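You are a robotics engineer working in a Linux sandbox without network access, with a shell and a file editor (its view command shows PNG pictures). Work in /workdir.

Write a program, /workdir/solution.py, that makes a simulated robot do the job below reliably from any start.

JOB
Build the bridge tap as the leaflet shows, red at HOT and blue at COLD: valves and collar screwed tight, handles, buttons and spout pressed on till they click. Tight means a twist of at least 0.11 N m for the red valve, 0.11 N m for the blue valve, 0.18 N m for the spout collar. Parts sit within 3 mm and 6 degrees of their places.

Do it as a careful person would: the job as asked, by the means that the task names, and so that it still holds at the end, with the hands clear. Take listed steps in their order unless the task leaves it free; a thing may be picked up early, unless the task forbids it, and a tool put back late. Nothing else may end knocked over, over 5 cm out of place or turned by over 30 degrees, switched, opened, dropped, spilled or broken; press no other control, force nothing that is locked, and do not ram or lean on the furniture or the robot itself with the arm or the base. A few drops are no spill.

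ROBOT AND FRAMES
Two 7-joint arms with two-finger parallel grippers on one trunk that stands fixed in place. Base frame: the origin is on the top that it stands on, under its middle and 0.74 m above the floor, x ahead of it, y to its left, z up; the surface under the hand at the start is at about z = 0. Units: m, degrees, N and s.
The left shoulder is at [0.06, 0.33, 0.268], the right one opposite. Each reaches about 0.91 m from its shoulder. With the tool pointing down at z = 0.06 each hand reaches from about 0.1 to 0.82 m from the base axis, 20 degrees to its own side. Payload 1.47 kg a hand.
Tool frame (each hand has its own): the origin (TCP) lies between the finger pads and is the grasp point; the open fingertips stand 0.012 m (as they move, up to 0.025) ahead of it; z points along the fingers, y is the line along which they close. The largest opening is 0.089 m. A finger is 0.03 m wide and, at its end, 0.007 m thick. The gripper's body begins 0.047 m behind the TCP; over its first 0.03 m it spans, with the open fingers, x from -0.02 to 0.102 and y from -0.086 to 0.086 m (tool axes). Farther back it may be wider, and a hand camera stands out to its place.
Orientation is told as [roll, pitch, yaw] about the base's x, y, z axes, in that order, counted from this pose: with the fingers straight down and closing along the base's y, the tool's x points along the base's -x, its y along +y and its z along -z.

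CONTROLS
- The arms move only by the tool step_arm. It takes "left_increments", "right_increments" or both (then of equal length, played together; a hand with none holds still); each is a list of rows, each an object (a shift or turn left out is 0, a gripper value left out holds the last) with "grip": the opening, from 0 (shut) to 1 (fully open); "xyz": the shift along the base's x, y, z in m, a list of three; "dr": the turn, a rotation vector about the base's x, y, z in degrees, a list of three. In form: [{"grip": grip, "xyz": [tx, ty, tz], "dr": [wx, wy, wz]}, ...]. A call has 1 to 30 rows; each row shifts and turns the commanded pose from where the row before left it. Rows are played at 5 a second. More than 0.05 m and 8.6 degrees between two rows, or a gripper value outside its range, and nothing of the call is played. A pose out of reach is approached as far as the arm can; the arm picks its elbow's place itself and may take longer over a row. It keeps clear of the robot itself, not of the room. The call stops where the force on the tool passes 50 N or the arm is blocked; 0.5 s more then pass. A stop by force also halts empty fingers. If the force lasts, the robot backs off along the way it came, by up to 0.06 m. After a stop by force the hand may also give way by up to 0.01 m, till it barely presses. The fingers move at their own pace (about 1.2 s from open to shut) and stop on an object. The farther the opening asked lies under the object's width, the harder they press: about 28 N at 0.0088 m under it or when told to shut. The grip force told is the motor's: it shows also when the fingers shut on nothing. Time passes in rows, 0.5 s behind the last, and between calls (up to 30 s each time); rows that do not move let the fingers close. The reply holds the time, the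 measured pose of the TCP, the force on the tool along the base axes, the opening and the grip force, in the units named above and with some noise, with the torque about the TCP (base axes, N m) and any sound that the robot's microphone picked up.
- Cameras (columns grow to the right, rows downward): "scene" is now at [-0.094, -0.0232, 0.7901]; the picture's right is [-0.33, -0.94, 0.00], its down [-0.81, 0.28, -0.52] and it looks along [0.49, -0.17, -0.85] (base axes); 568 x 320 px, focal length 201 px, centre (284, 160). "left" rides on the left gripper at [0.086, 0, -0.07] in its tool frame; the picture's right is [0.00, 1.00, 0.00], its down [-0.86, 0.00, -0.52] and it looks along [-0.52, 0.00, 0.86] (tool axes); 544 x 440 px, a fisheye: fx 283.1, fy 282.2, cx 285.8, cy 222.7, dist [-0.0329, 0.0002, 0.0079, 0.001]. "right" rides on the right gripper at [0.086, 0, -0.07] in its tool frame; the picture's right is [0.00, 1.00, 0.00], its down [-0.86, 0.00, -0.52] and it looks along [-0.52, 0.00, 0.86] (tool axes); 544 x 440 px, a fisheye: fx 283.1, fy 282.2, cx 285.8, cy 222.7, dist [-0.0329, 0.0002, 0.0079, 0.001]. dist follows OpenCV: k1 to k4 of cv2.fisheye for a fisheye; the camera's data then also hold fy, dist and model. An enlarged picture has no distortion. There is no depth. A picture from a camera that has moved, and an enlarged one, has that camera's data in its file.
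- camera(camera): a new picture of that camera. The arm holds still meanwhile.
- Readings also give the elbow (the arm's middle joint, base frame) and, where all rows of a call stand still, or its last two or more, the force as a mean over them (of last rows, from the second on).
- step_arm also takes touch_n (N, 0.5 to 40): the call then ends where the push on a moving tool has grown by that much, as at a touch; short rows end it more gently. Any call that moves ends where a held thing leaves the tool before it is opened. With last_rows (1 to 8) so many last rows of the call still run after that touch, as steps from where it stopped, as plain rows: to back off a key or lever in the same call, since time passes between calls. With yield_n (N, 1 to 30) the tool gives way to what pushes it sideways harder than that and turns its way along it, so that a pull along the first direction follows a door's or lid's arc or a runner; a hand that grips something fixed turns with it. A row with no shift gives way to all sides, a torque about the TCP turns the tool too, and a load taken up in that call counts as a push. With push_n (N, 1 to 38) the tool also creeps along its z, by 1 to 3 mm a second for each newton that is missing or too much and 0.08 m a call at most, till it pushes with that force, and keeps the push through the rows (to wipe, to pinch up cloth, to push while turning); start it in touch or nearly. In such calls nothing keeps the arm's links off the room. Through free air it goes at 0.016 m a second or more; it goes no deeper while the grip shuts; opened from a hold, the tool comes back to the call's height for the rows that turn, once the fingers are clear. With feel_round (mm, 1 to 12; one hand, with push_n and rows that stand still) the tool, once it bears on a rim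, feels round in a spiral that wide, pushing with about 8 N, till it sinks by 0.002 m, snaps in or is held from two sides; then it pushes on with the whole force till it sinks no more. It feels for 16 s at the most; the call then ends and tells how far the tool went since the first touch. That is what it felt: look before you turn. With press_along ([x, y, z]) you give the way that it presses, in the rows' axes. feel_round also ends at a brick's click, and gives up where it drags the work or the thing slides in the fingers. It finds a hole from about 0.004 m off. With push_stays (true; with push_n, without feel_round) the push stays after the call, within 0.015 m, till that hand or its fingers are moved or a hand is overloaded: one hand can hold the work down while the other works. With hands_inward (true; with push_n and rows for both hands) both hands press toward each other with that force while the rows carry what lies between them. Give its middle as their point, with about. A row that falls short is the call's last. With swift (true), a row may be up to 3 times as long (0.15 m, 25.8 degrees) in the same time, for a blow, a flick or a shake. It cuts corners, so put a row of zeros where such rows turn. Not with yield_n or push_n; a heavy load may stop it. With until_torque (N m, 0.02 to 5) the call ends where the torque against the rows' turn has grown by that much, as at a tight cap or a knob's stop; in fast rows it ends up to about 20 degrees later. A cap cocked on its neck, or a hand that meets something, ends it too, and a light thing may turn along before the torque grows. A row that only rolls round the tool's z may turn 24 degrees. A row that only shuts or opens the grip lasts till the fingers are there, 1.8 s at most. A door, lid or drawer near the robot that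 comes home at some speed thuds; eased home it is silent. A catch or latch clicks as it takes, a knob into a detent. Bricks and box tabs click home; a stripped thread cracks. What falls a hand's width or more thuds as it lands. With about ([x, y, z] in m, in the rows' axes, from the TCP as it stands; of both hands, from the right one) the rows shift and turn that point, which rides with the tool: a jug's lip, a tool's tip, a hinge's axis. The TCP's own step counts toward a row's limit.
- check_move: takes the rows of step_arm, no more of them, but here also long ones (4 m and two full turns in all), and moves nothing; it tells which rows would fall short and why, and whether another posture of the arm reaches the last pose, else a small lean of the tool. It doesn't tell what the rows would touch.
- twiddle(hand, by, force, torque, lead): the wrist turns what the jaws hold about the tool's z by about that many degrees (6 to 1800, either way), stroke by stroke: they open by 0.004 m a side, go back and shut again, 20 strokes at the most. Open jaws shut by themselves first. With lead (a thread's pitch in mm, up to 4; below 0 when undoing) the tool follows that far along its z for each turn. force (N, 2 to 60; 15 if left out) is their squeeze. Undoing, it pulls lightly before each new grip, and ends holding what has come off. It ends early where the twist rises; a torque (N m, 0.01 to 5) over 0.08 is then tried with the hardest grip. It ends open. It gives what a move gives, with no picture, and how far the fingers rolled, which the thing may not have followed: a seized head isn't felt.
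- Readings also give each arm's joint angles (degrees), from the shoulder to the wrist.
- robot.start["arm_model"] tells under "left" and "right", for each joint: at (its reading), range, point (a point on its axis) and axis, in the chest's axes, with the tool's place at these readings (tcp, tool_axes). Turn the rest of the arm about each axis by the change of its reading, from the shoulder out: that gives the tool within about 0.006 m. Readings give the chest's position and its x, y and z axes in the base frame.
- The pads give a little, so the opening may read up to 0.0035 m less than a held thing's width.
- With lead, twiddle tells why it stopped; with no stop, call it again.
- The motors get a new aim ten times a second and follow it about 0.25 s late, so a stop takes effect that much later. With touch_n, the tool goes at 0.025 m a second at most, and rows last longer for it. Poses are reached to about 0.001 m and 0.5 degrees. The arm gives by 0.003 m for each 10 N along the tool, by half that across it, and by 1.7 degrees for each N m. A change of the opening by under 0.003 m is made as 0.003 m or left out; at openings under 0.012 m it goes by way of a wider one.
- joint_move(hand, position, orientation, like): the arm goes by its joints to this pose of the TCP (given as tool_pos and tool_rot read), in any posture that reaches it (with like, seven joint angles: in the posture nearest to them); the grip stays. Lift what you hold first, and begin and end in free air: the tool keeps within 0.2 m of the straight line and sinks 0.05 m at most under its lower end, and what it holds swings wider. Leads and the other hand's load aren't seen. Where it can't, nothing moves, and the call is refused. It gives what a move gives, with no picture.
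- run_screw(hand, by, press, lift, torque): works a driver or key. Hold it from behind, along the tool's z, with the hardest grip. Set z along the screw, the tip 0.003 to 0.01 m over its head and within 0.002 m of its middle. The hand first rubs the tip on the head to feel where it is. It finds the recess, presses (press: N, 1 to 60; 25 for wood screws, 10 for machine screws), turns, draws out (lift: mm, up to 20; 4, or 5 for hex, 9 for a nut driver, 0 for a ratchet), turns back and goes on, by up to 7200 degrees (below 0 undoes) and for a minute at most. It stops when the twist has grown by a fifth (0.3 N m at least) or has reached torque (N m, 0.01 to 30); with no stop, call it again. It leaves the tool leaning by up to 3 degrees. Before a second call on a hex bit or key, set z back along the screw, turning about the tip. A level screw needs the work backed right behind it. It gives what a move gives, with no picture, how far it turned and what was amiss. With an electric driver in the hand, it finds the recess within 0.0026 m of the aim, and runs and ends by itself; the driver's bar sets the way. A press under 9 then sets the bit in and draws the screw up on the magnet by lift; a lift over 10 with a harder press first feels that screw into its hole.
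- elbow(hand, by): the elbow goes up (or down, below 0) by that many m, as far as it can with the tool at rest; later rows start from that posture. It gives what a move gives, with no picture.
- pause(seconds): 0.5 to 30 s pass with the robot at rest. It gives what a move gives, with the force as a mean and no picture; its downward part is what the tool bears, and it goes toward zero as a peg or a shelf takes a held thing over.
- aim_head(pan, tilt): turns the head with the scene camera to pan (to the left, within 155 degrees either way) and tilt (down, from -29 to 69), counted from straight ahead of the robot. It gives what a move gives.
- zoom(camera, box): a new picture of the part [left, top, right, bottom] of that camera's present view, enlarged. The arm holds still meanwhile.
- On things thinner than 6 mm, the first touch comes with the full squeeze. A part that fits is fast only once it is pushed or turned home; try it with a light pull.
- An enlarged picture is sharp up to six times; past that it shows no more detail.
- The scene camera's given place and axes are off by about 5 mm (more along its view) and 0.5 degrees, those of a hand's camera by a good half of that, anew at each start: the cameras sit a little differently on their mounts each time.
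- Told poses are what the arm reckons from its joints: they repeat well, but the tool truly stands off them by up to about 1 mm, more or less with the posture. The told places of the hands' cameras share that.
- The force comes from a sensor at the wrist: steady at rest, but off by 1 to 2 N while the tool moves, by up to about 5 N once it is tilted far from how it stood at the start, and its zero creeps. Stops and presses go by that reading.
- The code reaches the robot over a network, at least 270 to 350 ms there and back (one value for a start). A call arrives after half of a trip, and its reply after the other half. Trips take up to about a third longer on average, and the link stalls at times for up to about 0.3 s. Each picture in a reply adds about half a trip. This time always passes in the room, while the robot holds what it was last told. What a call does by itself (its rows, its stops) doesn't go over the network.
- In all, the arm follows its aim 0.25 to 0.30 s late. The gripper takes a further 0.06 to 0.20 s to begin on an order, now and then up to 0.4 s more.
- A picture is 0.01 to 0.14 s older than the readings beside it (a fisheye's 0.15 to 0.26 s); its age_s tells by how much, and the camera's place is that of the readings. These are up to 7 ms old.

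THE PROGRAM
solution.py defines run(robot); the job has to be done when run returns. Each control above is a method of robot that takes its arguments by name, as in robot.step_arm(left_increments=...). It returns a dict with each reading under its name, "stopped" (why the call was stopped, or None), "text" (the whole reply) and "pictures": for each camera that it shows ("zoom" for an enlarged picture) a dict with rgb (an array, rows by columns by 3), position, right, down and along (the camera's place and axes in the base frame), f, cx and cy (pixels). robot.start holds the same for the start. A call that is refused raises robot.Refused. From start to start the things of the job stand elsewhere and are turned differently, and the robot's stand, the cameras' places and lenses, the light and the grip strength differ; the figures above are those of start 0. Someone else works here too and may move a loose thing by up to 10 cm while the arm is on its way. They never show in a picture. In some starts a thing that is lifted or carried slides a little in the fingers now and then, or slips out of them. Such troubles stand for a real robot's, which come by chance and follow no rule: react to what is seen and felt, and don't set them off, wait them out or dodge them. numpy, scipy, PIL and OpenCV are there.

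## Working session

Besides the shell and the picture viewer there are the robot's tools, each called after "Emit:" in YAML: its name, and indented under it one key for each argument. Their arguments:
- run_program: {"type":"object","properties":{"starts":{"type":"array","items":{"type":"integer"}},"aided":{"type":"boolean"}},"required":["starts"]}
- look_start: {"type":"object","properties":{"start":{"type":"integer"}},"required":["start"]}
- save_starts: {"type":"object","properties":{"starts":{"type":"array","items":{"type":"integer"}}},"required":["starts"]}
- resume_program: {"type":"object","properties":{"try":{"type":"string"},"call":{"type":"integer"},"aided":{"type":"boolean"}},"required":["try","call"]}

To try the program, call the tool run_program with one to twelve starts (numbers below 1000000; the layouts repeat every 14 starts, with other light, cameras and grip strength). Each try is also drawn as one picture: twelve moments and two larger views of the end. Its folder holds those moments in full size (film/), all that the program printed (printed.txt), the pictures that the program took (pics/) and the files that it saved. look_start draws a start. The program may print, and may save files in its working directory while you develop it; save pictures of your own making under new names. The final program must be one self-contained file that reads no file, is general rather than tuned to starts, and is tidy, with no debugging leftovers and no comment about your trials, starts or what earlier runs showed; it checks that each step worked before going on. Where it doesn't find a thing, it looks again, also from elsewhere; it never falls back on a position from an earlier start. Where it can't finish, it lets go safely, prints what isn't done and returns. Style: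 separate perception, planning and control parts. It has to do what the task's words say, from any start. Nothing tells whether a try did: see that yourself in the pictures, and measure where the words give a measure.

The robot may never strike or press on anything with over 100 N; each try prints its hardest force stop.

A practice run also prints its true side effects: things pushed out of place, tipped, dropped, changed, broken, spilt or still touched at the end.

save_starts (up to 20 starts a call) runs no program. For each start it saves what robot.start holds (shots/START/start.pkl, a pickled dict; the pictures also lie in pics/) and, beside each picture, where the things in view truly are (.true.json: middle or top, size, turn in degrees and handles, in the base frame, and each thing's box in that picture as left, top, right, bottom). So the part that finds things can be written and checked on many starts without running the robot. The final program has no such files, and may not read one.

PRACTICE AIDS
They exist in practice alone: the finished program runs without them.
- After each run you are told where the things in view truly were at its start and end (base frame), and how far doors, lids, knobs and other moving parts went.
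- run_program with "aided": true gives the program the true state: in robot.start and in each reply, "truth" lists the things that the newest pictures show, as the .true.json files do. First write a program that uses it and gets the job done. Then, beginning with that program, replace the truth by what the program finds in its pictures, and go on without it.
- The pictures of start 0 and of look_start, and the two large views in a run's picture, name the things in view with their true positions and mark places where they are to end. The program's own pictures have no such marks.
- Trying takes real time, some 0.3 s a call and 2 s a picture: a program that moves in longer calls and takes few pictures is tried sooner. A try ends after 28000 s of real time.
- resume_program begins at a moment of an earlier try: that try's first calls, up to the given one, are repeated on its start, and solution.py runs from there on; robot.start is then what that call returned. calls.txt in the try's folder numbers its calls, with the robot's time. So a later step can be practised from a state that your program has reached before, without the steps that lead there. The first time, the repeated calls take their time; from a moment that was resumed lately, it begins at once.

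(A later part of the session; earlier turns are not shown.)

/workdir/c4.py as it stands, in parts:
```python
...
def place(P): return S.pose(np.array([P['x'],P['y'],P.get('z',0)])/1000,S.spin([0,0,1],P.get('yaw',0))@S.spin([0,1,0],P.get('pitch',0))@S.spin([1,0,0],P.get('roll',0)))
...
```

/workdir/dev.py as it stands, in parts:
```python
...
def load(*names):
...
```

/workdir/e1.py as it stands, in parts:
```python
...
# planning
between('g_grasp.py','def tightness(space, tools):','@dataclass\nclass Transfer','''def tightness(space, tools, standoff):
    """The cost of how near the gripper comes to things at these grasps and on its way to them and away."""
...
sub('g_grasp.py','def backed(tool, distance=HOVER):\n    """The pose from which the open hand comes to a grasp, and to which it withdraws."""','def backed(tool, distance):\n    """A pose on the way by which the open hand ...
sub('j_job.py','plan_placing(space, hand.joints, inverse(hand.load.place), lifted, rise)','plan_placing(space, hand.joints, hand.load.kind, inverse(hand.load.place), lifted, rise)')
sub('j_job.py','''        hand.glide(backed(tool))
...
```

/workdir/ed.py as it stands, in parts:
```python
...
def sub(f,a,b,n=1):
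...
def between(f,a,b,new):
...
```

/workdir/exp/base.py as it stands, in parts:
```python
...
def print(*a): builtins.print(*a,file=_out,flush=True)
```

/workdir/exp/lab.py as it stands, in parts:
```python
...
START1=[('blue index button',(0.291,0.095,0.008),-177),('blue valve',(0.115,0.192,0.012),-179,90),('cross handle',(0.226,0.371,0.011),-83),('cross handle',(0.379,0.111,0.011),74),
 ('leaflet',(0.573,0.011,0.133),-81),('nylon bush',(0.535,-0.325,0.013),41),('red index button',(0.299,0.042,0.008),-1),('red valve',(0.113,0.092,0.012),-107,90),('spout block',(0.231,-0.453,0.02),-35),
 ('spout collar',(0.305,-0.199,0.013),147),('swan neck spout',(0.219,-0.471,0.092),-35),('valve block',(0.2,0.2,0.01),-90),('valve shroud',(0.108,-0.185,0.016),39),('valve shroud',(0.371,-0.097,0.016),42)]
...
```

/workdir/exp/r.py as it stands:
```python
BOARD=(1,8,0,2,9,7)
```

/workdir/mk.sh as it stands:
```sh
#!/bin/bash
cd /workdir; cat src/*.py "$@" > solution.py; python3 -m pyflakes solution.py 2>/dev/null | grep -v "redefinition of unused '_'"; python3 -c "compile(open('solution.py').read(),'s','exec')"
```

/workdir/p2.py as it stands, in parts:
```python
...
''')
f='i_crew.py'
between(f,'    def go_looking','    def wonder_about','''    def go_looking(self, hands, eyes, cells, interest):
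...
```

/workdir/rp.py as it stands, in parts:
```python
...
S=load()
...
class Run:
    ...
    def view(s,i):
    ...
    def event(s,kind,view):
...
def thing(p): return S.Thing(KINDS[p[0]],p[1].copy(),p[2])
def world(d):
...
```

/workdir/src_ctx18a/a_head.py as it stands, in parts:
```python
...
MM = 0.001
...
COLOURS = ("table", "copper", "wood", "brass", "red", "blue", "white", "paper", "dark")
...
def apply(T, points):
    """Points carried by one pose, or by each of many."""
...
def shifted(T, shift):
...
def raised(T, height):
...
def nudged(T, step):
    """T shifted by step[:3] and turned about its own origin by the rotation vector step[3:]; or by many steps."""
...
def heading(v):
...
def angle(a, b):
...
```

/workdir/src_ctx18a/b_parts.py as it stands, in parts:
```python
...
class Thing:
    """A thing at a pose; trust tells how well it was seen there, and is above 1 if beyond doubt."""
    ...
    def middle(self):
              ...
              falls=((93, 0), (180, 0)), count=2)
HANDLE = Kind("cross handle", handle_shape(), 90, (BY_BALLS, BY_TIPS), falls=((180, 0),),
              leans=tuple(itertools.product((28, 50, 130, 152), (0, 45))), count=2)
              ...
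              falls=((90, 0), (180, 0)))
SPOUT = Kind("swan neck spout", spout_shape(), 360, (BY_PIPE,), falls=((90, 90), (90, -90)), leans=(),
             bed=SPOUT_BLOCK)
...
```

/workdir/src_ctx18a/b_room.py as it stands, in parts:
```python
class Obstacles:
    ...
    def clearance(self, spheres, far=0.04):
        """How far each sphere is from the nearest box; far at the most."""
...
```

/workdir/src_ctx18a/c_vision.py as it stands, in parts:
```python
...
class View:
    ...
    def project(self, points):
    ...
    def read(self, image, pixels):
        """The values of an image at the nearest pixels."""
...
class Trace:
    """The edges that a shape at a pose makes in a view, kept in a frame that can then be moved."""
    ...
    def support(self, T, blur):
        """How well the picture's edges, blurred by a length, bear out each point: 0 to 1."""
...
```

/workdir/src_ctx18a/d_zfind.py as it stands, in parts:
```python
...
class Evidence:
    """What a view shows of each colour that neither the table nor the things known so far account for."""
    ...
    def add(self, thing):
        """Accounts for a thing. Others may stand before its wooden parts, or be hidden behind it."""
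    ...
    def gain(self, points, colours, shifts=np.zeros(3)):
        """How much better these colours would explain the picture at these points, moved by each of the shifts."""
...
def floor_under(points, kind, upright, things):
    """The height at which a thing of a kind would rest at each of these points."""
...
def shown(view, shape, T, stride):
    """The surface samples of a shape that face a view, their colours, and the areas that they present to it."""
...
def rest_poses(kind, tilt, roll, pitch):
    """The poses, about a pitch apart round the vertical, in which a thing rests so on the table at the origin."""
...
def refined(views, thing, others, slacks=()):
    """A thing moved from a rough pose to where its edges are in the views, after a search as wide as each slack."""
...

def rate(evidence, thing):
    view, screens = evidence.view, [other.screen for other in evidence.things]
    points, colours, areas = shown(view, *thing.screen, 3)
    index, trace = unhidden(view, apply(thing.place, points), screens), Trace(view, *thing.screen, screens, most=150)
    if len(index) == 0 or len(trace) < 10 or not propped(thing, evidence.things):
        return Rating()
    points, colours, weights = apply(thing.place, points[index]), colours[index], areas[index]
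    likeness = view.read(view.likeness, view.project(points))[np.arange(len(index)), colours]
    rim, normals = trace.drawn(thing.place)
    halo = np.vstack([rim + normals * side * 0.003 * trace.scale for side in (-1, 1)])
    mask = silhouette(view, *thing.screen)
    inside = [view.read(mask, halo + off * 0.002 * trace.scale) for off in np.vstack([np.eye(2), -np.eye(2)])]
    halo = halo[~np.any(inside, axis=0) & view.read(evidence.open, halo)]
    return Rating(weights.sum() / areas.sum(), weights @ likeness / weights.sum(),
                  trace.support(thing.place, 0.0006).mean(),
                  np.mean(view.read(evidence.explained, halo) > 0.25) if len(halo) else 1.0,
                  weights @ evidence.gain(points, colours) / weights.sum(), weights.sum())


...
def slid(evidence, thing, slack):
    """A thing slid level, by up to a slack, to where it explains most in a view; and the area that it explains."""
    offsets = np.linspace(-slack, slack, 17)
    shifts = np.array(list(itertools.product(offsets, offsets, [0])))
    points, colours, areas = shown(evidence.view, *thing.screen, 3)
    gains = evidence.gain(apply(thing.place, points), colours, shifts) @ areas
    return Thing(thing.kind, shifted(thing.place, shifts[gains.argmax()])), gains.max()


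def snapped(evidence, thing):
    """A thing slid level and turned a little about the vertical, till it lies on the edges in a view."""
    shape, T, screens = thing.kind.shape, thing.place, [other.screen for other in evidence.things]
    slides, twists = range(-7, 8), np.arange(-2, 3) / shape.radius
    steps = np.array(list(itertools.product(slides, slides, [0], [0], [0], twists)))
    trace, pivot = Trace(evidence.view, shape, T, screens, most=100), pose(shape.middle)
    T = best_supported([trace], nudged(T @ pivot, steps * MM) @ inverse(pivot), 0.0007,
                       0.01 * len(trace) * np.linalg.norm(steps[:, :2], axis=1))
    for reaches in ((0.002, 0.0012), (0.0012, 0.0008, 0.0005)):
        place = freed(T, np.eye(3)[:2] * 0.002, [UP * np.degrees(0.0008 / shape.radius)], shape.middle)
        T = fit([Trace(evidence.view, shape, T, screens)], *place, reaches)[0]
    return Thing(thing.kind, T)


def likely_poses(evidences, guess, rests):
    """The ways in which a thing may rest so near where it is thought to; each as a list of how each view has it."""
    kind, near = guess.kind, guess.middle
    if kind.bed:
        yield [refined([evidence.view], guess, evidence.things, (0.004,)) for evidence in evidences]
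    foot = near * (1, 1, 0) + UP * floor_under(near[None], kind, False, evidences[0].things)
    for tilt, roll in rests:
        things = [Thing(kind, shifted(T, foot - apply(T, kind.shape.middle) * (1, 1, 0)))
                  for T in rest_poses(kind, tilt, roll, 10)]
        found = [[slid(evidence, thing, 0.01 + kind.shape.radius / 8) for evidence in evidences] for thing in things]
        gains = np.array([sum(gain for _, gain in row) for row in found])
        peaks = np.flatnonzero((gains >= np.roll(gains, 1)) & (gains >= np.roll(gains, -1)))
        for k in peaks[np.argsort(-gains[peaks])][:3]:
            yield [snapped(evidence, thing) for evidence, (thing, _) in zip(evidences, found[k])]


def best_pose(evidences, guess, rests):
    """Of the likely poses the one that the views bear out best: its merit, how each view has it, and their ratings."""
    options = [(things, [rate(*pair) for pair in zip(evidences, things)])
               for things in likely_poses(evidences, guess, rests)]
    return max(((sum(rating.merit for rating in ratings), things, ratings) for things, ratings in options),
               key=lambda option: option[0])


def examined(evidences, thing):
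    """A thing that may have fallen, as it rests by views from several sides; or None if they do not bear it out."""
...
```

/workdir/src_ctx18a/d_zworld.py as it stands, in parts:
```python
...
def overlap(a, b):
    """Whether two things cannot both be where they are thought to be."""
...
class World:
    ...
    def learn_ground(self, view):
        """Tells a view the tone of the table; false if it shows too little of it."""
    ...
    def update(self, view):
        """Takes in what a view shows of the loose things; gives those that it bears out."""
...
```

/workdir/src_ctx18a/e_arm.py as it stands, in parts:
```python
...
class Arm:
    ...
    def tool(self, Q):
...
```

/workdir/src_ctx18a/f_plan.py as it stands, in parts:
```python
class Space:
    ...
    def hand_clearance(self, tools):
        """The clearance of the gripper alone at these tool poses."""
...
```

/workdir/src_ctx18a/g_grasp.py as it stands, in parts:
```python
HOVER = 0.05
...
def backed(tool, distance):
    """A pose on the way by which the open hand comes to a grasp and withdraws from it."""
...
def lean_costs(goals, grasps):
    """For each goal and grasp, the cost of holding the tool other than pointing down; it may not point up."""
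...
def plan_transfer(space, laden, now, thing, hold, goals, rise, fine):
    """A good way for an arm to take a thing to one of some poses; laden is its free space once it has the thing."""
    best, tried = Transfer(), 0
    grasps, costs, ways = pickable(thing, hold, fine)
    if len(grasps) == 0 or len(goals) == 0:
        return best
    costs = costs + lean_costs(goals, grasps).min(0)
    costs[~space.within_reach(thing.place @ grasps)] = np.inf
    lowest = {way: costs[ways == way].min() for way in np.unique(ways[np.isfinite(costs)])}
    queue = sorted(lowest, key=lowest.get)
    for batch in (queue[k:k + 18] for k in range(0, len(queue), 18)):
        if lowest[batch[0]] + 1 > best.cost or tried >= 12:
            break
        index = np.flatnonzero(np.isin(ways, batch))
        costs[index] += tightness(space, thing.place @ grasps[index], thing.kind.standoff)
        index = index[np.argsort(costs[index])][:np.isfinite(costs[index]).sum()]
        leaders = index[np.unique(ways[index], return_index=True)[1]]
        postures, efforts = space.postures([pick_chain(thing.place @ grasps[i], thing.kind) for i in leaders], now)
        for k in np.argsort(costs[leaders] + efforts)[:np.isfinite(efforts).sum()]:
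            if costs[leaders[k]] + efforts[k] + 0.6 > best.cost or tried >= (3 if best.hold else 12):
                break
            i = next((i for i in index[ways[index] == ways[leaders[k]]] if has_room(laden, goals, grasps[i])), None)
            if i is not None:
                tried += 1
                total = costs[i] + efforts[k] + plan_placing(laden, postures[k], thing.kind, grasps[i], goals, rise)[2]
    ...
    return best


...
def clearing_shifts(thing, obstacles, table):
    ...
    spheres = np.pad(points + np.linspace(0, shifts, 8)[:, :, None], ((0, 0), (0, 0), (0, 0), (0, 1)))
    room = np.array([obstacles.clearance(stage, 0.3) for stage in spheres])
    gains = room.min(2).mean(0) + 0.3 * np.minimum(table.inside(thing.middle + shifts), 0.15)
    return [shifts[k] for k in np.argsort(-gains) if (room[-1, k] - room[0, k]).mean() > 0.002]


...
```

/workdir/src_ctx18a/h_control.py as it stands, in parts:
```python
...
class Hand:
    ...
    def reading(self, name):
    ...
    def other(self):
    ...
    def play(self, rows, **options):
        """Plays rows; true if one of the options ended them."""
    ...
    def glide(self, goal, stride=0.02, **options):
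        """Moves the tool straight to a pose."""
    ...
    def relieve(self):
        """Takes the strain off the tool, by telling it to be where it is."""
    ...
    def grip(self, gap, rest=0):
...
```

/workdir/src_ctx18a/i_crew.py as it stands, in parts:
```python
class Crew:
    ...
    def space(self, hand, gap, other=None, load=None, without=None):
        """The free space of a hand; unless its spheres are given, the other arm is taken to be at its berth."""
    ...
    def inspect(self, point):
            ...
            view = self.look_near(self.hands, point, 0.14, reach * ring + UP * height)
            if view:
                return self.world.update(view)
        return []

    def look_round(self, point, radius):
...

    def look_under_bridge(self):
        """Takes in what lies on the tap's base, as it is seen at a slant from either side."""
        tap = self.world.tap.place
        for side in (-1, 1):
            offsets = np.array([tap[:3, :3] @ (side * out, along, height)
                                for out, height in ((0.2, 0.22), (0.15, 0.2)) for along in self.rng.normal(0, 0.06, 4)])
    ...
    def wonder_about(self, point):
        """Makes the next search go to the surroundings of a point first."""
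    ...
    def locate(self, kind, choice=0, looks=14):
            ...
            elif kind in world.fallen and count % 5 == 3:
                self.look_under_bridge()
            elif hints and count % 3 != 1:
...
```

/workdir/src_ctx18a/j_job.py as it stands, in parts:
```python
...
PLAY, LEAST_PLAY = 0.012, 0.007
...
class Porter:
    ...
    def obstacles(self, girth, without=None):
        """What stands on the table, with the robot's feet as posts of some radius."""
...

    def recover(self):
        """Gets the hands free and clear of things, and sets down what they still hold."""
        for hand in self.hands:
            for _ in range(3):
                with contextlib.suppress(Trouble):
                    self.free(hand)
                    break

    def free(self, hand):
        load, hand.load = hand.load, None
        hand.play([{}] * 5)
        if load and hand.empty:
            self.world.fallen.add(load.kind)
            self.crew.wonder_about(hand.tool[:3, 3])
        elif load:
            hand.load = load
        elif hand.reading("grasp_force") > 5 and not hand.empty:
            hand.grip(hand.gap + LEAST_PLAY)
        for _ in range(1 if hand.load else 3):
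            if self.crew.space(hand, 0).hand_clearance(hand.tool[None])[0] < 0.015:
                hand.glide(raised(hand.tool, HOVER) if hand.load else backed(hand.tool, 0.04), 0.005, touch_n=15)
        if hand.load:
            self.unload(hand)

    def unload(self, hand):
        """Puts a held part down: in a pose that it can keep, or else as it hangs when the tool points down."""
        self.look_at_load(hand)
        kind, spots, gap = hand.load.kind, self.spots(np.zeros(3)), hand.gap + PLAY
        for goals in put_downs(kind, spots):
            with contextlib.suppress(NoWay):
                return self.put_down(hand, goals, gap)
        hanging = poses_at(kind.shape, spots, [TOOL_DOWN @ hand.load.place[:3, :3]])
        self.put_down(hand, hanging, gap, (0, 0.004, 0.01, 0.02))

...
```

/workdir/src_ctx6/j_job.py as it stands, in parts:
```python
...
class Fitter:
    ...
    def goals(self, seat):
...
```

```bash
cd /workdir && export OMP_NUM_THREADS=1 OPENBLAS_NUM_THREADS=1 && grep -n "leans" src/a_head.py src/b_parts.py | head -4; cat > t95.py <<'E'
from rp import *
import time,itertools
from numpy import *
np_=np
UP=S.UP
old=S.likely_poses
def varB(evidences,guess,rests):
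    if not guess.kind.bed: yield [S.refined([e.view],guess,e.things,(0.004,)) for e in evidences]
    yield from old(evidences,guess,rests)
def on_edges(evidence,thing):
    shape,T=thing.screen
    steps=np.array(list(itertools.product(range(-6,7,2),range(-6,7,2),[0],[0],[0],[0])))*S.MM
    trace=S.Trace(evidence.view,shape,T,[o.screen for o in evidence.things],most=60)
    return trace.support(S.nudged(T,steps),0.001).mean(1).max() if len(trace) else 0
def varC(evidences,guess,rests):
    kind,near=guess.kind,guess.middle
    yield [S.refined([e.view],guess,e.things,(0.004,)) for e in evidences]
    foot=near*(1,1,0)+UP*S.floor_under(near[None],kind,False,evidences[0].things)
    for tilt,roll in rests:
        things=[S.Thing(kind,S.shifted(T,foot-S.apply(T,kind.shape.middle)*(1,1,0))) for T in S.rest_poses(kind,tilt,roll,10)]
        found=[[S.slid(e,t,0.01+kind.shape.radius/8) for e in evidences] for t in things]
        gains=np.array([np.sum([g*on_edges(e,t)**2 for e,(t,g) in zip(evidences,row)]) for row in found])
        peaks=np.flatnonzero((gains>=np.roll(gains,1))&(gains>=np.roll(gains,-1)))
        for k in peaks[np.argsort(-gains[peaks])][:3]:
            yield [S.snapped(e,t) for e,(t,_) in zip(evidences,found[k])]
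import builtins
name=sys.argv[1]; step=int(sys.argv[2]); n=0
for d in sorted(glob.glob('runs/0[4-7]*/log.pkl')):
    r=Run(d.split('/')[1])
    for e in r.events:
        if e['kind']=='reconsider' and len(e['view'])>1 and len(r.pics)>=builtins.max(e['view']) and name in e['thing'][0]:
            n+=1
            if n%step: continue
            w=world(e['world']); th=thing(e['thing']); views=[r.view(k) for k in e['view']]
            w.loose=[o for o in w.loose if o.kind is not th.kind or not S.overlap(o,th)]
            evs=[S.Evidence(v,w.table,w.things) for v in views if w.learn_ground(v)]
            out=[]
            for f in (old,varB,varC):
                S.likely_poses=f; t0=time.process_time(); new=S.examined(evs,th); dt=time.process_time()-t0
                out.append(('%3.0f/%4.0f e%.2f %.0fs'%(S.angle(new.place[:3,2],UP),S.heading(new.place[:3,2]),np.mean([S.rate(ev,S.snapped(ev,new)).edges for ev in evs]),dt)) if new else '   None          ')
            print(d.split('/')[1],e['view'][0],'z%.0f'%(th.middle[2]*1000),'g%3.0f/%4.0f'%(S.angle(th.place[:3,2],UP),S.heading(th.place[:3,2])),' | '.join(out),flush=True)
E
timeout 570 python3 t95.py bush 1
```

```text
src/b_parts.py:134:    it may lie after a fall, and leans those in which it may then be propped against something.
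src/b_parts.py:143:    leans: tuple = ((25, 0), (45, 0), (65, 0), (115, 0), (135, 0), (155, 0))
src/b_parts.py:217:                              rests=((0, 0), (90, 30)), leans=((30, 30), (47, 30), (64, 30), (116, 30), (135, 30)),
src/b_parts.py:224:              leans=tuple(itertools.product((28, 50, 130, 152), (0, 45))), count=2)
053_start1 49 z14 g 81/ -31  81/ -33 e0.67 5s |  81/ -32 e0.67 8s |  81/ -32 e0.67 16s
053_start1 57 z14 g 81/ -76  81/ -76 e0.64 9s |  79/ -77 e0.66 9s |  79/ -77 e0.66 12s
053_start2 54 z14 g 83/  96  81/  97 e0.64 6s |  80/  97 e0.63 7s |  80/  97 e0.63 14s
053_start2 60 z14 g 82/  96  81/  96 e0.62 8s |  80/  97 e0.61 10s |  80/  97 e0.61 16s
053_start2 69 z12 g  0/   0   0/   0 e0.68 7s |   0/   0 e0.68 8s |   0/   0 e0.68 14s
053_start3 48 z14 g 83/-129  81/-129 e0.61 8s |  83/-130 e0.63 8s |  83/-130 e0.63 13s
053_start3 57 z12 g  0/   0   0/   0 e0.67 6s |   0/   0 e0.66 6s |   0/   0 e0.66 13s
060_start9 248 z13 g180/   0 180/  -6 e0.59 8s | 180/  -7 e0.58 8s | 180/  -7 e0.58 10s
060_start9 255 z14 g 82/-133  81/-133 e0.55 7s |  81/-133 e0.55 8s |  81/-133 e0.55 14s
062_start0 27 z42 g  0/   0   0/   0 e0.70 4s |   0/   0 e0.70 7s |   0/   0 e0.70 11s
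062_start1 41 z42 g  0/   0   0/   0 e0.66 6s |   0/   0 e0.66 6s |   0/   0 e0.66 8s
062_start5 158 z13 g180/   0 180/  -6 e0.66 6s | 180/  -2 e0.66 10s | 180/  -2 e0.66 15s
063_start4 56 z13 g180/   0 180/  -6 e0.61 7s | 180/  -6 e0.61 8s | 180/  -6 e0.61 11s
063_start4 65 z13 g180/   0 180/   6 e0.60 5s | 180/  12 e0.60 8s | 180/  12 e0.60 13s
063_start5 36 z13 g180/   0 180/   3 e0.67 8s | 180/   2 e0.67 8s | 180/   2 e0.67 15s
063_start5 41 z13 g180/   0 180/  -3 e0.68 9s | 180/   7 e0.68 9s | 180/   7 e0.68 14s
066_start0 25 z42 g  0/   0   0/   0 e0.70 5s |   0/   0 e0.70 4s |   0/   0 e0.70 9s
066_start0 46 z42 g  0/   0   0/   0 e0.63 5s |   0/   0 e0.63 5s |   0/   0 e0.63 7s
066_start0 50 z42 g  0/   0   0/   0 e0.68 4s |   0/   0 e0.68 4s |   0/   0 e0.68 7s
066_start5 20 z42 g  0/   0   0/   0 e0.68 4s |   0/   0 e0.68 5s |   0/   0 e0.68 8s
066_start5 24 z42 g  0/   0   0/   0 e0.66 4s |   0/   0 e0.66 5s |   0/   0 e0.66 8s
```

```bash
cd /workdir && cmp solution.py solution_plain_065.py && diff -rq src src_ctx18a; pgrep -af python | head; export OMP_NUM_THREADS=1 OPENBLAS_NUM_THREADS=1; sed -i "s#glob.glob('runs/0\[4-7\]\*/log.pkl')#glob.glob('runs/'+(sys.argv[3] if len(sys.argv)>3 else '0[4-7]')+'*/log.pkl')#" t95.py && timeout 560 python3 t95.py bush 1 070
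```

```text
070_start0 34 z44 g 80/  72  81/  71 e0.55 5s |  79/  72 e0.55 5s |  79/  72 e0.55 9s
070_start0 38 z44 g 79/  72  81/  73 e0.55 8s |  79/  72 e0.55 8s |  81/  71 e0.55 11s
070_start0 44 z44 g 81/  71  81/  72 e0.58 5s |  81/  72 e0.59 5s |  81/  72 e0.59 8s
070_start0 50 z44 g 82/  72  45/  84 e0.28 8s |  80/  72 e0.55 8s |  80/  72 e0.55 12s
070_start2 39 z14 g 82/ 127  81/ 129 e0.63 9s |  80/ 129 e0.63 8s |  80/ 129 e0.63 16s
070_start5 40 z48 g115/ 160    None           |    None           |  81/ 170 e0.63 7s
070_start5 44 z44 g 82/ -14    None           |    None           |  81/ 169 e0.63 8s
070_start5 51 z44 g 81/ 169    None           |  81/ 169 e0.63 5s |  81/ 169 e0.63 9s
```

```bash
cd /workdir && export OMP_NUM_THREADS=1 OPENBLAS_NUM_THREADS=1 && grep -n "slid(" src/*.py; grep -vE " view | held | again" runs/070_start3/out.txt | sed "s/  */ /g;s/'//g" | cut -c1-120 | head -60; cat > t96.py <<'E'
from rp import *
import tracemalloc,time
r=Run(sys.argv[1])
for i in map(int,sys.argv[2:]):
    e=r.event('update',i); w=world(e['world']); v=r.view(e['view']); tracemalloc.start(); t=time.time(); w.update(v); print(i,tracemalloc.get_traced_memory()[1]>>20,'MB %.0fs'%(time.time()-t),flush=True); tracemalloc.stop()
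E
timeout 400 python3 t96.py 070_start3 24 25 30 31 36 48 49
```

```text
src/d_zfind.py:258:def slid(evidence, thing, slack):
src/d_zfind.py:290:        found = [[slid(evidence, thing, 0.01 + kind.shape.radius / 8) for evidence in evidences] for thing in things]
 25.1 mount [-1.0 -3.9 3.3][-0.1 0.0 0.1] 0.88
 57.2 mount [-0.7 -1.3 6.4][0.1 -0.0 0.0] 0.97
 57.2 labels 1
 57.2 fixtures ([338.4 -296.7], np.float64(45.1), np.int64(1)) [575.6 -31.5]
 83.1 ===== blue valve at COLD
 97.0 plan [141.1 -55.8 12.1] tilt 91 right RELAY>90 cost 1.5 gap 79.0 lean 14/95 4.0s
 125.6 SETUP the blue valve did not come between the fingers as it should
 125.6 TROUBLE the blue valve did not come between the fingers as it should [_run, fetch, pick] call 60
 132.2 ===== nylon bush
 144.7 plan [420.3 -444.4 12.5] tilt 0 right RELAY>0 cost 0.7 gap 42.0 lean 0/0 1.1s
 168.7 picked gap 0.0287 27.9
 182.9 let go [368.5 -281.1 51.7] tilt 45 lowest 33.9
 201.7 INJECT board [368.5 -281.1 51.7] 0.004
 251.1 UNDER
 380.1 UNDER
 426.9 SETUP the nylon bush was not found
 426.9 TROUBLE the nylon bush was not found [_run, locate] call 180
 433.4 ===== red valve at HOT
 436.4 plan [221.8 -178.5 12.2] tilt 89 left RELAY>90 cost 1.9 gap 79.0 lean 15/95 2.1s
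 485.1 picked gap 0.0644 25.9
 515.3 INJECT board [325.9 -241.2 128.5] 0.07
 531.9 LOCATED tilt 92 truth ([285.0 -190.0 42.0], [1.0 0.5 0.5], 90)
 545.3 SWEEP left push lean 30 [-26.1 -26.2 -0.0]
 564.2 INJECT pushed under
 588.6 LOCATED tilt 91 truth ([282.0 -196.0 42.0], [0.4 0.0 0.3], 90)
 588.6 plan [281.6 -196.0 41.7] tilt 91 left RELAY>90 cost 1.1 gap 79.0 lean 13/90 4.6s
 615.0 picked gap 0.0661 27.2
 629.8 let go [480.3 -220.3 11.7] tilt 90 lowest -0.3
 638.7 OFF THE BOARD red valve
 638.7 ===== valve shroud at HOT
 647.3 plan [389.1 -141.9 15.5] tilt 0 left RELAY>0 cost 1.1 gap 49.5 lean 0/0 3.2s
 674.8 picked gap 0.0365 27.8
 688.4 heard thud F [-0.9, 0.8, -0.2]
 693.2 SETUP the left hand fell short
 693.2 TROUBLE the left hand fell short [_run, let_go, creep] call 296
 698.0 ===== spout collar
 714.4 plan [519.8 -412.8 12.7] tilt 0 right RELAY>0 cost 1.0 gap 53.8 lean 0/0 0.7s
 741.8 picked gap 0.0412 27.0
 766.4 INJECT board [376.1 -287.0 107.8] 0.004
 824.5 reconsider [69, 70, 71] spout collar tilt 0 -> (tilt 180, [429.1 -245.4 12.7], 1.50) 9.3s
 824.5 LOCATED tilt 180 truth ([429.0 -245.0 13.0], [-0.1 0.4 0.3], 180)
 824.5 SETUP fell off
 824.5 ===== blue index button at COLD
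 840.0 plan [212.1 -65.2 7.8] tilt 0 left RELAY>0 cost 0.8 gap 31.0 lean 0/0 1.4s
 894.5 picked gap 0.0188 27.9
 926.4 INJECT board [280.7 -288.8 82.4] 0.045
 967.6 reconsider [77, 78, 79] blue index button tilt 0 -> (tilt 48, [312.3 -329.7 38.2], 1.50) 9.1s
 967.6 LOCATED tilt 48 truth ([313.0 -329.0 39.0], [0.7 0.7 0.8], 48)
 985.3 SWEEP right push lean 60 [29.4 29.6 0.0]
1004.4 INJECT pushed under
1045.8 reconsider [82, 83, 84] blue index button tilt 0 -> (tilt 48, [317.7 -321.4 38.2], 1.50) 6.6s
1045.8 LOCATED tilt 48 truth ([319.0 -321.0 39.0], [1.3 0.4 0.8], 49)
1045.8 plan [317.7 -321.4 38.2] tilt 48 right RELAY>48 cost 3.2 gap 29.2 lean 15/56 109.9s
1090.8 picked gap 0.0191 27.9
1103.3 let go [310.6 -474.0 8.0] tilt 48 lowest -0.7
1111.7 OFF THE BOARD blue index button
1119.2 END troubles 0 MB [597, 167] cpu 440
24 29 MB 21s
25 91 MB 18s
30 24 MB 4s
31 28 MB 7s
36 91 MB 26s
48 25 MB 7s
49 28 MB 10s
```

```bash
cd /workdir && cat ed.py && cat > e18.py <<'E'
from ed import *
sub('d_zfind.py','''    """A thing slid level, by up to a slack, to where it explains most in a view; and the area that it explains."""
    offsets = np.linspace(-slack, slack, 17)
    shifts = np.array(list(itertools.product(offsets, offsets, [0])))
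    points, colours, areas = shown(evidence.view, *thing.screen, 3)
    gains = evidence.gain(apply(thing.place, points), colours, shifts) @ areas
    return Thing(thing.kind, shifted(thing.place, shifts[gains.argmax()])), gains.max()
''','''    """A thing slid level, by up to a slack, to where it explains most in a view; and its promise there.

    That is the area that it explains, weighted by how well its edges agree near by.
    """
    offsets, slides = np.linspace(-slack, slack, 17), np.arange(-6, 7, 2) * MM
    shifts = np.array(list(itertools.product(offsets, offsets, [0])))
    points, colours, areas = shown(evidence.view, *thing.screen, 3)
    gains = evidence.gain(apply(thing.place, points), colours, shifts) @ areas
    thing = Thing(thing.kind, shifted(thing.place, shifts[gains.argmax()]))
    trace = Trace(evidence.view, *thing.screen, [other.screen for other in evidence.things], most=60)
    nearby = nudged(thing.place, np.array(list(itertools.product(slides, slides, [0], [0], [0], [0]))))
    return thing, gains.max() * trace.support(nearby, 0.001).mean(1).max() ** 2 if len(trace) else 0.0
''')
sub('d_zfind.py','''    if kind.bed:
        yield [refined([evidence.view], guess, evidence.things, (0.004,)) for evidence in evidences]
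''','''    yield [refined([evidence.view], guess, evidence.things, (0.004,)) for evidence in evidences]
''')
sub('d_zfind.py','''        gains = np.array([sum(gain for _, gain in row) for row in found])
        peaks = np.flatnonzero((gains >= np.roll(gains, 1)) & (gains >= np.roll(gains, -1)))
        for k in peaks[np.argsort(-gains[peaks])][:3]:
''','''        promises = np.array([sum(promise for _, promise in row) for row in found])
        peaks = np.flatnonzero((promises >= np.roll(promises, 1)) & (promises >= np.roll(promises, -1)))
        for k in peaks[np.argsort(-promises[peaks])][:3]:
''')
sub('d_zfind.py','''    likeness = view.read(view.likeness, view.project(points))[np.arange(len(index)), colours]
    rim, normals''','''    likeness = view.read(view.likeness, view.project(points))
    tinged = (colours == COLOURS.index("white")) * (thing.middle[2] > 0.03) * likeness[:, COLOURS.index("wood")]
    likeness = np.maximum(likeness[np.arange(len(index)), colours], 0.6 * tinged)
    rim, normals''')
sub('d_zfind.py','''def rate(evidence, thing):
''','''def rate(evidence, thing):
    """The rating of a thing in a view. On the tap's base, what is white may take on the tinge of the wood."""
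''')
sub('i_crew.py','''    def look_under_bridge(self):
        """Takes in what lies on the tap's base, as it is seen at a slant from either side."""
        tap = self.world.tap.place
        for side in (-1, 1):
''','''    def look_under_bridge(self, kind):
        """Looks for a thing of a kind on the tap's base, at a slant from one side and then from the other."""
        tap = self.world.tap.place
        for side in (-1, 1):
''')
sub('i_crew.py','''            if view:
                self.world.update(view)

    def read_labels''','''            if view and any(thing.kind is kind for thing in self.world.update(view)):
                return

    def read_labels''')
sub('i_crew.py','self.look_under_bridge()','self.look_under_bridge(kind)')
sub('g_grasp.py','''    costs = costs + lean_costs(goals, grasps).min(0)
''','''    tilts = np.unique(goals[:, 2, :3].round(4), axis=0, return_index=True)[1]
    costs = costs + lean_costs(goals[tilts], grasps).min(0)
''')
sub('g_grasp.py','''    room = np.array([obstacles.clearance(stage, 0.3) for stage in spheres])
''','''    room = np.array([[obstacles.clearance(moved, 0.3) for moved in stage] for stage in spheres])
''')
between('j_job.py','    def recover(self):','    def unload(self, hand):','''    def recover(self):
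        """Gets the hands free and clear of things, and sets down what they still hold."""
        for hand in self.hands:
            for attempt in range(4):
                with contextlib.suppress(Trouble):
                    self.free(hand, attempt < 3)
                    break

    def cramped(self, hand):
        return self.crew.space(hand, 0).hand_clearance(hand.tool[None])[0] < 0.015

    def free(self, hand, may_carry):
        """Empties a hand and backs it off. A load that is caught, or may not be carried, is left right below it."""
        load, hand.load = hand.load, None
        hand.play([{}] * 5)
        if load and not hand.empty:
            hand.load = load
            caught = self.cramped(hand) and hand.glide(raised(hand.tool, HOVER), 0.005, touch_n=15)
            if may_carry and not caught:
                return self.unload(hand)
            hand.relieve()
            hand.glide(raised(hand.tool, -hand.tool[2, 3]), 0.005, touch_n=3)
            hand.load = None
        if load:
            self.world.fallen.add(load.kind)
            self.crew.wonder_about(hand.tool[:3, 3])
        if hand.reading("grasp_force") > 5 and not hand.empty:
            hand.grip(hand.gap + LEAST_PLAY)
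        for _ in range(3):
            if self.cramped(hand):
                hand.glide(backed(hand.tool, 0.04), 0.005, touch_n=15)

''')
E
python3 e18.py && sed -i 's/def _(old, c): _log(. UNDER.); old(c)/def _(old, c, k): _log(" UNDER"); old(c, k)/' exp/board.py && grep -n UNDER exp/*.py; sed -n '/def recover/,/def unload/p' src/j_job.py
```

```text
import os
def path(f): return f if f.startswith('/') else '/workdir/'+f if '/' in f else '/workdir/src/'+f
def sub(f,a,b,n=1):
    f=path(f); s=open(f).read(); assert s.count(a)>=1,(f,a); open(f,'w').write(s.replace(a,b) if n==0 else s.replace(a,b,n))
def between(f,a,b,new):
    f=path(f); s=open(f).read(); i=s.index(a); j=s.index(b,i+1) if b else len(s); open(f,'w').write(s[:i]+new+s[j:])
exp/board.py:55:def _(old, c, k): _log(" UNDER"); old(c, k)
    def recover(self):
        """Gets the hands free and clear of things, and sets down what they still hold."""
        for hand in self.hands:
            for attempt in range(4):
                with contextlib.suppress(Trouble):
                    self.free(hand, attempt < 3)
                    break

    def cramped(self, hand):
        return self.crew.space(hand, 0).hand_clearance(hand.tool[None])[0] < 0.015

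    def free(self, hand, may_carry):
        """Empties a hand and backs it off. A load that is caught, or may not be carried, is left right below it."""
        load, hand.load = hand.load, None
        hand.play([{}] * 5)
        if load and not hand.empty:
            hand.load = load
            caught = self.cramped(hand) and hand.glide(raised(hand.tool, HOVER), 0.005, touch_n=15)
            if may_carry and not caught:
                return self.unload(hand)
            hand.relieve()
            hand.glide(raised(hand.tool, -hand.tool[2, 3]), 0.005, touch_n=3)
            hand.load = None
        if load:
            self.world.fallen.add(load.kind)
            self.crew.wonder_about(hand.tool[:3, 3])
        if hand.reading("grasp_force") > 5 and not hand.empty:
            hand.grip(hand.gap + LEAST_PLAY)
        for _ in range(3):
            if self.cramped(hand):
                hand.glide(backed(hand.tool, 0.04), 0.005, touch_n=15)

    def unload(self, hand):
```

```bash
cd /workdir && export OMP_NUM_THREADS=1 OPENBLAS_NUM_THREADS=1 && cat > t97.py <<'E'
from rp import *
import time,collections
UP=S.UP
src=open('src_ctx18a/d_zfind.py').read(); a=src.index('def slid('); b=src.index('def snapped('); c=src.index('def likely_poses('); d=src.index('def best_pose(')
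exec((src[a:b]+src[c:d]).replace('slid(','slid0(').replace('likely_poses(','likely0('),S.__dict__)
new_,old=S.likely_poses,S.likely0
steps={'blue index button':11,'red index button':11,'valve shroud':5,'spout collar':5,'cross handle':4,'nylon bush':99,'swan neck spout':3,'blue valve':1,'red valve':1}; n=collections.Counter()
for d in sorted(glob.glob('runs/0[4-7]*/log.pkl')):
    r=Run(d.split('/')[1])
    for e in r.events:
        if e['kind']=='reconsider' and len(e['view'])>1 and len(r.pics)>=max(e['view']):
            name=e['thing'][0]; n[name]+=1
            if n[name]%steps[name]: continue
            w=world(e['world']); th=thing(e['thing']); views=[r.view(k) for k in e['view']]
            w.loose=[o for o in w.loose if o.kind is not th.kind or not S.overlap(o,th)]
            evs=[S.Evidence(v,w.table,w.things) for v in views if w.learn_ground(v)]
            out=[]
            for f in (old,new_):
                S.likely_poses=f; t0=time.process_time(); new=S.examined(evs,th); dt=time.process_time()-t0
                out.append(('%3.0f/%4.0f z%.1f e%.2f %2.0fs'%(S.angle(new.place[:3,2],UP),S.heading(new.place[:3,2]),new.middle[2]*1000,np.mean([S.rate(ev,S.snapped(ev,new)).edges for ev in evs]),dt)) if new else '   None          ')
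            print(d.split('/')[1],e['view'][0],name[-9:],'g%3.0f/%4.0f'%(S.angle(th.place[:3,2],UP),S.heading(th.place[:3,2])),' | '.join(out),flush=True)
E
python3 t97.py > t97.out 2>&1; cat t97.out
```

```text
Still running in the background as job /tmp/bash_jobs.1000/798879ba46a1 (pid 7527).
```

```bash
cd /workdir && cat t97.out; cat /tmp/bash_jobs.1000/798879ba46a1/rc 2>/dev/null; pgrep -af t97; cmp solution.py solution_plain_065.py && echo fallback in place
```

```text
052_start1 49 ss handle g 50/-172  50/-172 z18.1 e0.61  7s |  50/-172 z18.0 e0.62 11s
052_start1 78 ss handle g  0/   0  28/  14 z14.4 e0.55 10s |  28/  14 z14.4 e0.55 15s
052_start3 41 ss handle g  0/   0  28/  50 z14.4 e0.55 10s |  28/  50 z14.4 e0.55 17s
052_start5 29 ss handle g 32/   7  28/   6 z14.4 e0.58 10s |  34/   5 z14.7 e0.64 17s
052_start5 59 ss handle g 31/   2  28/   1 z14.4 e0.58 10s |  34/   0 z14.7 e0.66 18s
053_start1 129 ut collar g  0/   0  25/-155 z20.3 e0.37  7s |  45/  -5 z23.7 e0.63 11s
053_start2 37 ve shroud g  0/   0   0/   0 z15.5 e0.81  6s |   0/   0 z15.5 e0.81 10s
053_start2 115 ut collar g  0/   0   0/   0 z12.7 e0.83  7s |   0/   0 z12.7 e0.83 12s
053_start3 77 ut collar g 90/ -86  90/  94 z20.9 e0.75  8s |  90/  94 z20.9 e0.75 11s
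060_start0 92 ve shroud g115/ -45    None           |    None          
060_start0 116 ve shroud g 93/ -54  93/-136 z18.9 e0.28  4s |  93/ 135 z18.9 e0.31  7s
060_start0 164 ve shroud g180/   0 180/  -5 z15.5 e0.79  7s | 180/   7 z15.5 e0.79 11s
060_start0 220 ss handle g  0/   0   0/   0 z11.0 e0.67 11s |   0/   0 z11.0 e0.67 20s
060_start9 108 ve shroud g 91/ -51  93/ -50 z18.9 e0.77  8s |  90/ -51 z19.6 e0.83 14s
060_start9 142 ss handle g  0/   0   0/   0 z11.0 e0.66 11s |   0/   0 z11.0 e0.66 16s
060_start9 314 eck spout g 90/ -45  90/ -45 z13.4 e0.72  5s |  90/ -45 z13.4 e0.72  7s
060_start9 337 eck spout g 90/ -45  90/ -44 z13.4 e0.69  4s |  90/ -44 z13.4 e0.69  7s
061_start0 118 ex button g 30/ -45   0/   0 z7.8 e0.61 10s |   0/   0 z7.8 e0.61 17s
062_start0 49 ut collar g  0/   0   0/   0 z42.1 e0.76  5s |   0/   0 z42.1 e0.76  9s
062_start1 24 ex button g  0/   0  48/ 151 z8.7 e0.87 10s |  48/ 151 z8.7 e0.87 17s
062_start5 83 ex button g 89/ 173  90/ 174 z38.7 e0.65  1s |  90/ 173 z38.7 e0.65  2s
062_start5 139 ex button g 88/ 171  90/ 173 z38.7 e0.65  6s |  89/ 173 z38.7 e0.65 11s
062_start5 213 ex button g180/   5 180/  -5 z37.3 e0.87  1s | 180/  -5 z37.3 e0.87  2s
062_start5 293 ex button g180/  -5 180/  -0 z37.3 e0.86  1s | 180/  -9 z37.2 e0.87  2s
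066_start0 163 ex button g  0/   0   0/   0 z37.3 e0.80  1s |   0/   0 z37.3 e0.80  2s
066_start1 41 ut collar g  0/   0   0/   0 z42.1 e0.77  7s |   0/   0 z42.1 e0.76 13s
066_start1 62 ex button g 48/ -74   0/   0 z37.3 e0.66  9s |  48/ -74 z38.2 e0.82 17s
066_start5 54 ut collar g  0/   0   0/   0 z42.1 e0.78  8s |   0/   0 z42.1 e0.78 13s
067_start0 25 red valve g 89/ -90  90/ -99 z41.7 e0.65  8s |  90/ -99 z41.7 e0.65 14s
067_start0 34 red valve g 90/-100  89/ -98 z41.7 e0.66  8s |  89/ -98 z41.7 e0.66 13s
067_start3 41 ss handle g  0/   0   0/   0 z11.0 e0.66 11s |   0/   0 z11.0 e0.66 17s
067_start5 50 lue valve g 89/-112  91/-113 z41.6 e0.72  6s |  91/-113 z41.6 e0.72  8s
070_start1 30 lue valve g 89/ 136  90/ 136 z41.5 e0.68  8s |  90/ 136 z41.5 e0.68 12s
070_start1 83 ve shroud g  0/   0   0/   0 z45.0 e0.75  7s |   0/   0 z45.0 e0.74 12s
fallback in place
```

```bash
cd /workdir && pkill -f t97.py; echo 'BOARD=(1,8)' > exp/r.py; python3 - <<'E'
s=open('/workdir/exp/board.py').read()
print(s.count('rng.'))
E
echo 'BOARD=(8,)' > exp/r.py; ./mk.sh exp/debug.py exp/board.py exp/r.py; python3 /tmp/chk.py | head
```

```text
4
unused: []
prints: 6
```

Emit:
run_program:
  starts: [0,1,3,5]
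  aided: true

```text
start 0: the program ran to its end; ended at 445 s after 221 calls; force stops 0; side effects: none; picture: runs/071_start0/film.png
truly, at the start (base frame, m): valve shroud middle [0.413, -0.673, 0.016], turned -138.0 degrees; valve shroud middle [0.315, -0.503, 0.016], turned 49.0 degrees; nylon bush middle [0.271, -0.341, 0.013], turned -16.0 degrees; red valve middle [0.173, -0.208, 0.012], turned -105.0 degrees; cross handle middle [0.067, -0.176, 0.011], turned -37.0 degrees; red index button middle [0.294, -0.117, 0.008], turned -53.0 degrees; blue valve middle [0.138, -0.073, 0.012], turned -141.0 degrees; cross handle middle [0.125, 0.043, 0.011], turned -45.0 degrees; blue index button middle [0.303, -0.062, 0.008], turned 56.0 degrees; spout collar middle [0.413, -0.165, 0.013], turned -97.0 degrees; swan neck spout middle [0.719, -0.425, 0.092], turned 45.0 degrees; leaflet middle [0.534, -0.062, 0.133], turned -47.0 degrees; valve block middle [0.141, -0.141, 0.01], turned -45.0 degrees; spout block middle [0.703, -0.41, 0.02], turned 45.0 degrees
truly, at the end (base frame, m): valve shroud middle [0.413, -0.673, 0.016], turned -138.0 degrees; valve shroud middle [0.315, -0.503, 0.016], turned 49.0 degrees; nylon bush middle [0.423, -0.531, 0.013], turned 145.0 degrees; red valve middle [0.173, -0.208, 0.012], turned -105.0 degrees; cross handle middle [0.067, -0.176, 0.011], turned -37.0 degrees; red index button middle [0.294, -0.117, 0.008], turned -53.0 degrees; blue valve middle [0.138, -0.073, 0.012], turned -141.0 degrees; cross handle middle [0.125, 0.043, 0.011], turned -45.0 degrees; blue index button middle [0.303, -0.062, 0.008], turned 56.0 degrees; spout collar middle [0.413, -0.165, 0.013], turned -97.0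 degrees; swan neck spout middle [0.719, -0.425, 0.092], turned 45.0 degrees

start 1: the program ran to its end; ended at 599 s after 274 calls; force stops 0; side effects: none; picture: runs/071_start1/film.png
truly, at the start (base frame, m): valve shroud middle [0.108, -0.185, 0.016], turned 39.0 degrees; valve shroud middle [0.371, -0.097, 0.016], turned 42.0 degrees; nylon bush middle [0.535, -0.325, 0.013], turned 41.0 degrees; red valve middle [0.113, 0.092, 0.012], turned -107.0 degrees; cross handle middle [0.226, 0.371, 0.011], turned -83.0 degrees; red index button middle [0.299, 0.042, 0.008], turned -1.0 degrees; blue valve middle [0.115, 0.192, 0.012], turned -179.0 degrees; cross handle middle [0.379, 0.111, 0.011], turned 74.0 degrees; blue index button middle [0.291, 0.095, 0.008], turned -177.0 degrees; spout collar middle [0.305, -0.199, 0.013], turned 147.0 degrees; swan neck spout middle [0.219, -0.471, 0.092], turned -35.0 degrees; leaflet middle [0.573, 0.011, 0.133], turned -81.0 degrees; spout block middle [0.231, -0.453, 0.02], turned -35.0 degrees; valve block middle [0.2, 0.2, 0.01], turned -90.0 degrees
truly, at the end (base frame, m): valve shroud middle [0.108, -0.185, 0.016], turned 39.0 degrees; valve shroud middle [0.371, -0.097, 0.016], turned 42.0 degrees; nylon bush middle [0.376, -0.005, 0.013], turned 55.0 degrees; red valve middle [0.113, 0.092, 0.012], turned -107.0 degrees; cross handle middle [0.226, 0.371, 0.011], turned -83.0 degrees; red index button middle [0.299, 0.042, 0.008], turned -1.0 degrees; blue valve middle [0.115, 0.192, 0.012], turned -179.0 degrees; cross handle middle [0.379, 0.111, 0.011], turned 74.0 degrees; blue index button middle [0.291, 0.095, 0.008], turned -177.0 degrees; spout collar middle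 [0.305, -0.199, 0.013], turned 147.0 degrees; swan neck spout middle [0.219, -0.471, 0.092], turned -35.0 degrees; spout block middle [0.231, -0.453, 0.02], turned -35.0 degrees

start 3: the program ran to its end; ended at 517 s after 236 calls; force stops 0; side effects: none; picture: runs/071_start3/film.png
truly, at the start (base frame, m): valve shroud middle [0.39, -0.142, 0.016], turned -138.0 degrees; valve shroud middle [0.599, -0.341, 0.016], turned 57.0 degrees; nylon bush middle [0.421, -0.445, 0.013], turned -55.0 degrees; red valve middle [0.223, -0.179, 0.012], turned 111.0 degrees; cross handle middle [0.028, -0.208, 0.011], turned 84.0 degrees; red index button middle [0.314, -0.072, 0.008], turned -61.0 degrees; blue valve middle [0.141, -0.056, 0.012], turned 37.0 degrees; cross handle middle [0.171, 0.032, 0.011], turned 55.0 degrees; blue index button middle [0.213, -0.066, 0.008], turned 149.0 degrees; spout collar middle [0.52, -0.412, 0.013], turned -120.0 degrees; swan neck spout middle [0.618, -0.562, 0.092], turned 23.0 degrees; leaflet middle [0.575, -0.031, 0.133], turned -28.0 degrees; valve block middle [0.133, -0.108, 0.01], turned -32.0 degrees
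truly, at the end (base frame, m): valve shroud middle [0.39, -0.142, 0.016], turned -138.0 degrees; valve shroud middle [0.599, -0.341, 0.016], turned 57.0 degrees; nylon bush middle [0.304, -0.469, 0.013], turned 60.0 degrees; red valve middle [0.223, -0.179, 0.012], turned 111.0 degrees; cross handle middle [0.028, -0.208, 0.011], turned 84.0 degrees; red index button middle [0.314, -0.072, 0.008], turned -61.0 degrees; blue valve middle [0.141, -0.056, 0.012], turned 37.0 degrees; cross handle middle [0.171, 0.032, 0.011], turned 55.0 degrees; blue index button middle [0.213, -0.066, 0.008], turned 149.0 degrees; spout collar middle [0.52, -0.412, 0.013], turned -120.0 degrees; swan neck spout middle [0.618, -0.562, 0.092], turned 23.0 degrees

start 5: the program ran to its end; ended at 216 s after 98 calls; force stops 0; side effects: none; picture: runs/071_start5/film.png
truly, at the start (base frame, m): valve shroud middle [0.006, -0.539, 0.016], turned -163.0 degrees; valve shroud middle [0.056, -0.176, 0.016], turned 7.0 degrees; nylon bush middle [0.389, -0.366, 0.013], turned 46.0 degrees; red valve middle [0.212, 0.037, 0.041], turned -95.0 degrees; cross handle middle [0.095, 0.207, 0.011], turned 19.0 degrees; red index button middle [0.28, 0.078, 0.008], turned -87.0 degrees; blue valve middle [0.127, 0.092, 0.012], turned 116.0 degrees; cross handle middle [0.457, 0.145, 0.011], turned 69.0 degrees; blue index button middle [0.406, 0.072, 0.008], turned -68.0 degrees; spout collar middle [0.292, -0.344, 0.013], turned -136.0 degrees; swan neck spout middle [0.262, -0.579, 0.092], turned -21.0 degrees; spout block middle [0.27, -0.558, 0.02], turned -21.0 degrees; leaflet middle [0.548, -0.243, 0.133], turned -93.0 degrees; valve block middle [0.214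, 0.065, 0.01], turned -95.0 degrees
truly, at the end (base frame, m): valve shroud middle [0.006, -0.539, 0.016], turned -163.0 degrees; valve shroud middle [0.056, -0.175, 0.016], turned 7.0 degrees; nylon bush middle [0.093, -0.202, 0.013], turned -177.0 degrees; red valve middle [0.212, 0.037, 0.041], turned -95.0 degrees; cross handle middle [0.095, 0.207, 0.011], turned 19.0 degrees; red index button middle [0.28, 0.078, 0.008], turned -87.0 degrees; blue valve middle [0.127, 0.092, 0.012], turned 116.0 degrees; cross handle middle [0.457, 0.145, 0.011], turned 69.0 degrees; blue index button middle [0.406, 0.072, 0.008], turned -68.0 degrees; spout collar middle [0.292, -0.344, 0.013], turned -136.0 degrees; swan neck spout middle [0.262, -0.579, 0.092], turned -21.0 degrees; spout block middle [0.27, -0.558, 0.02], turned -21.0 degrees
```

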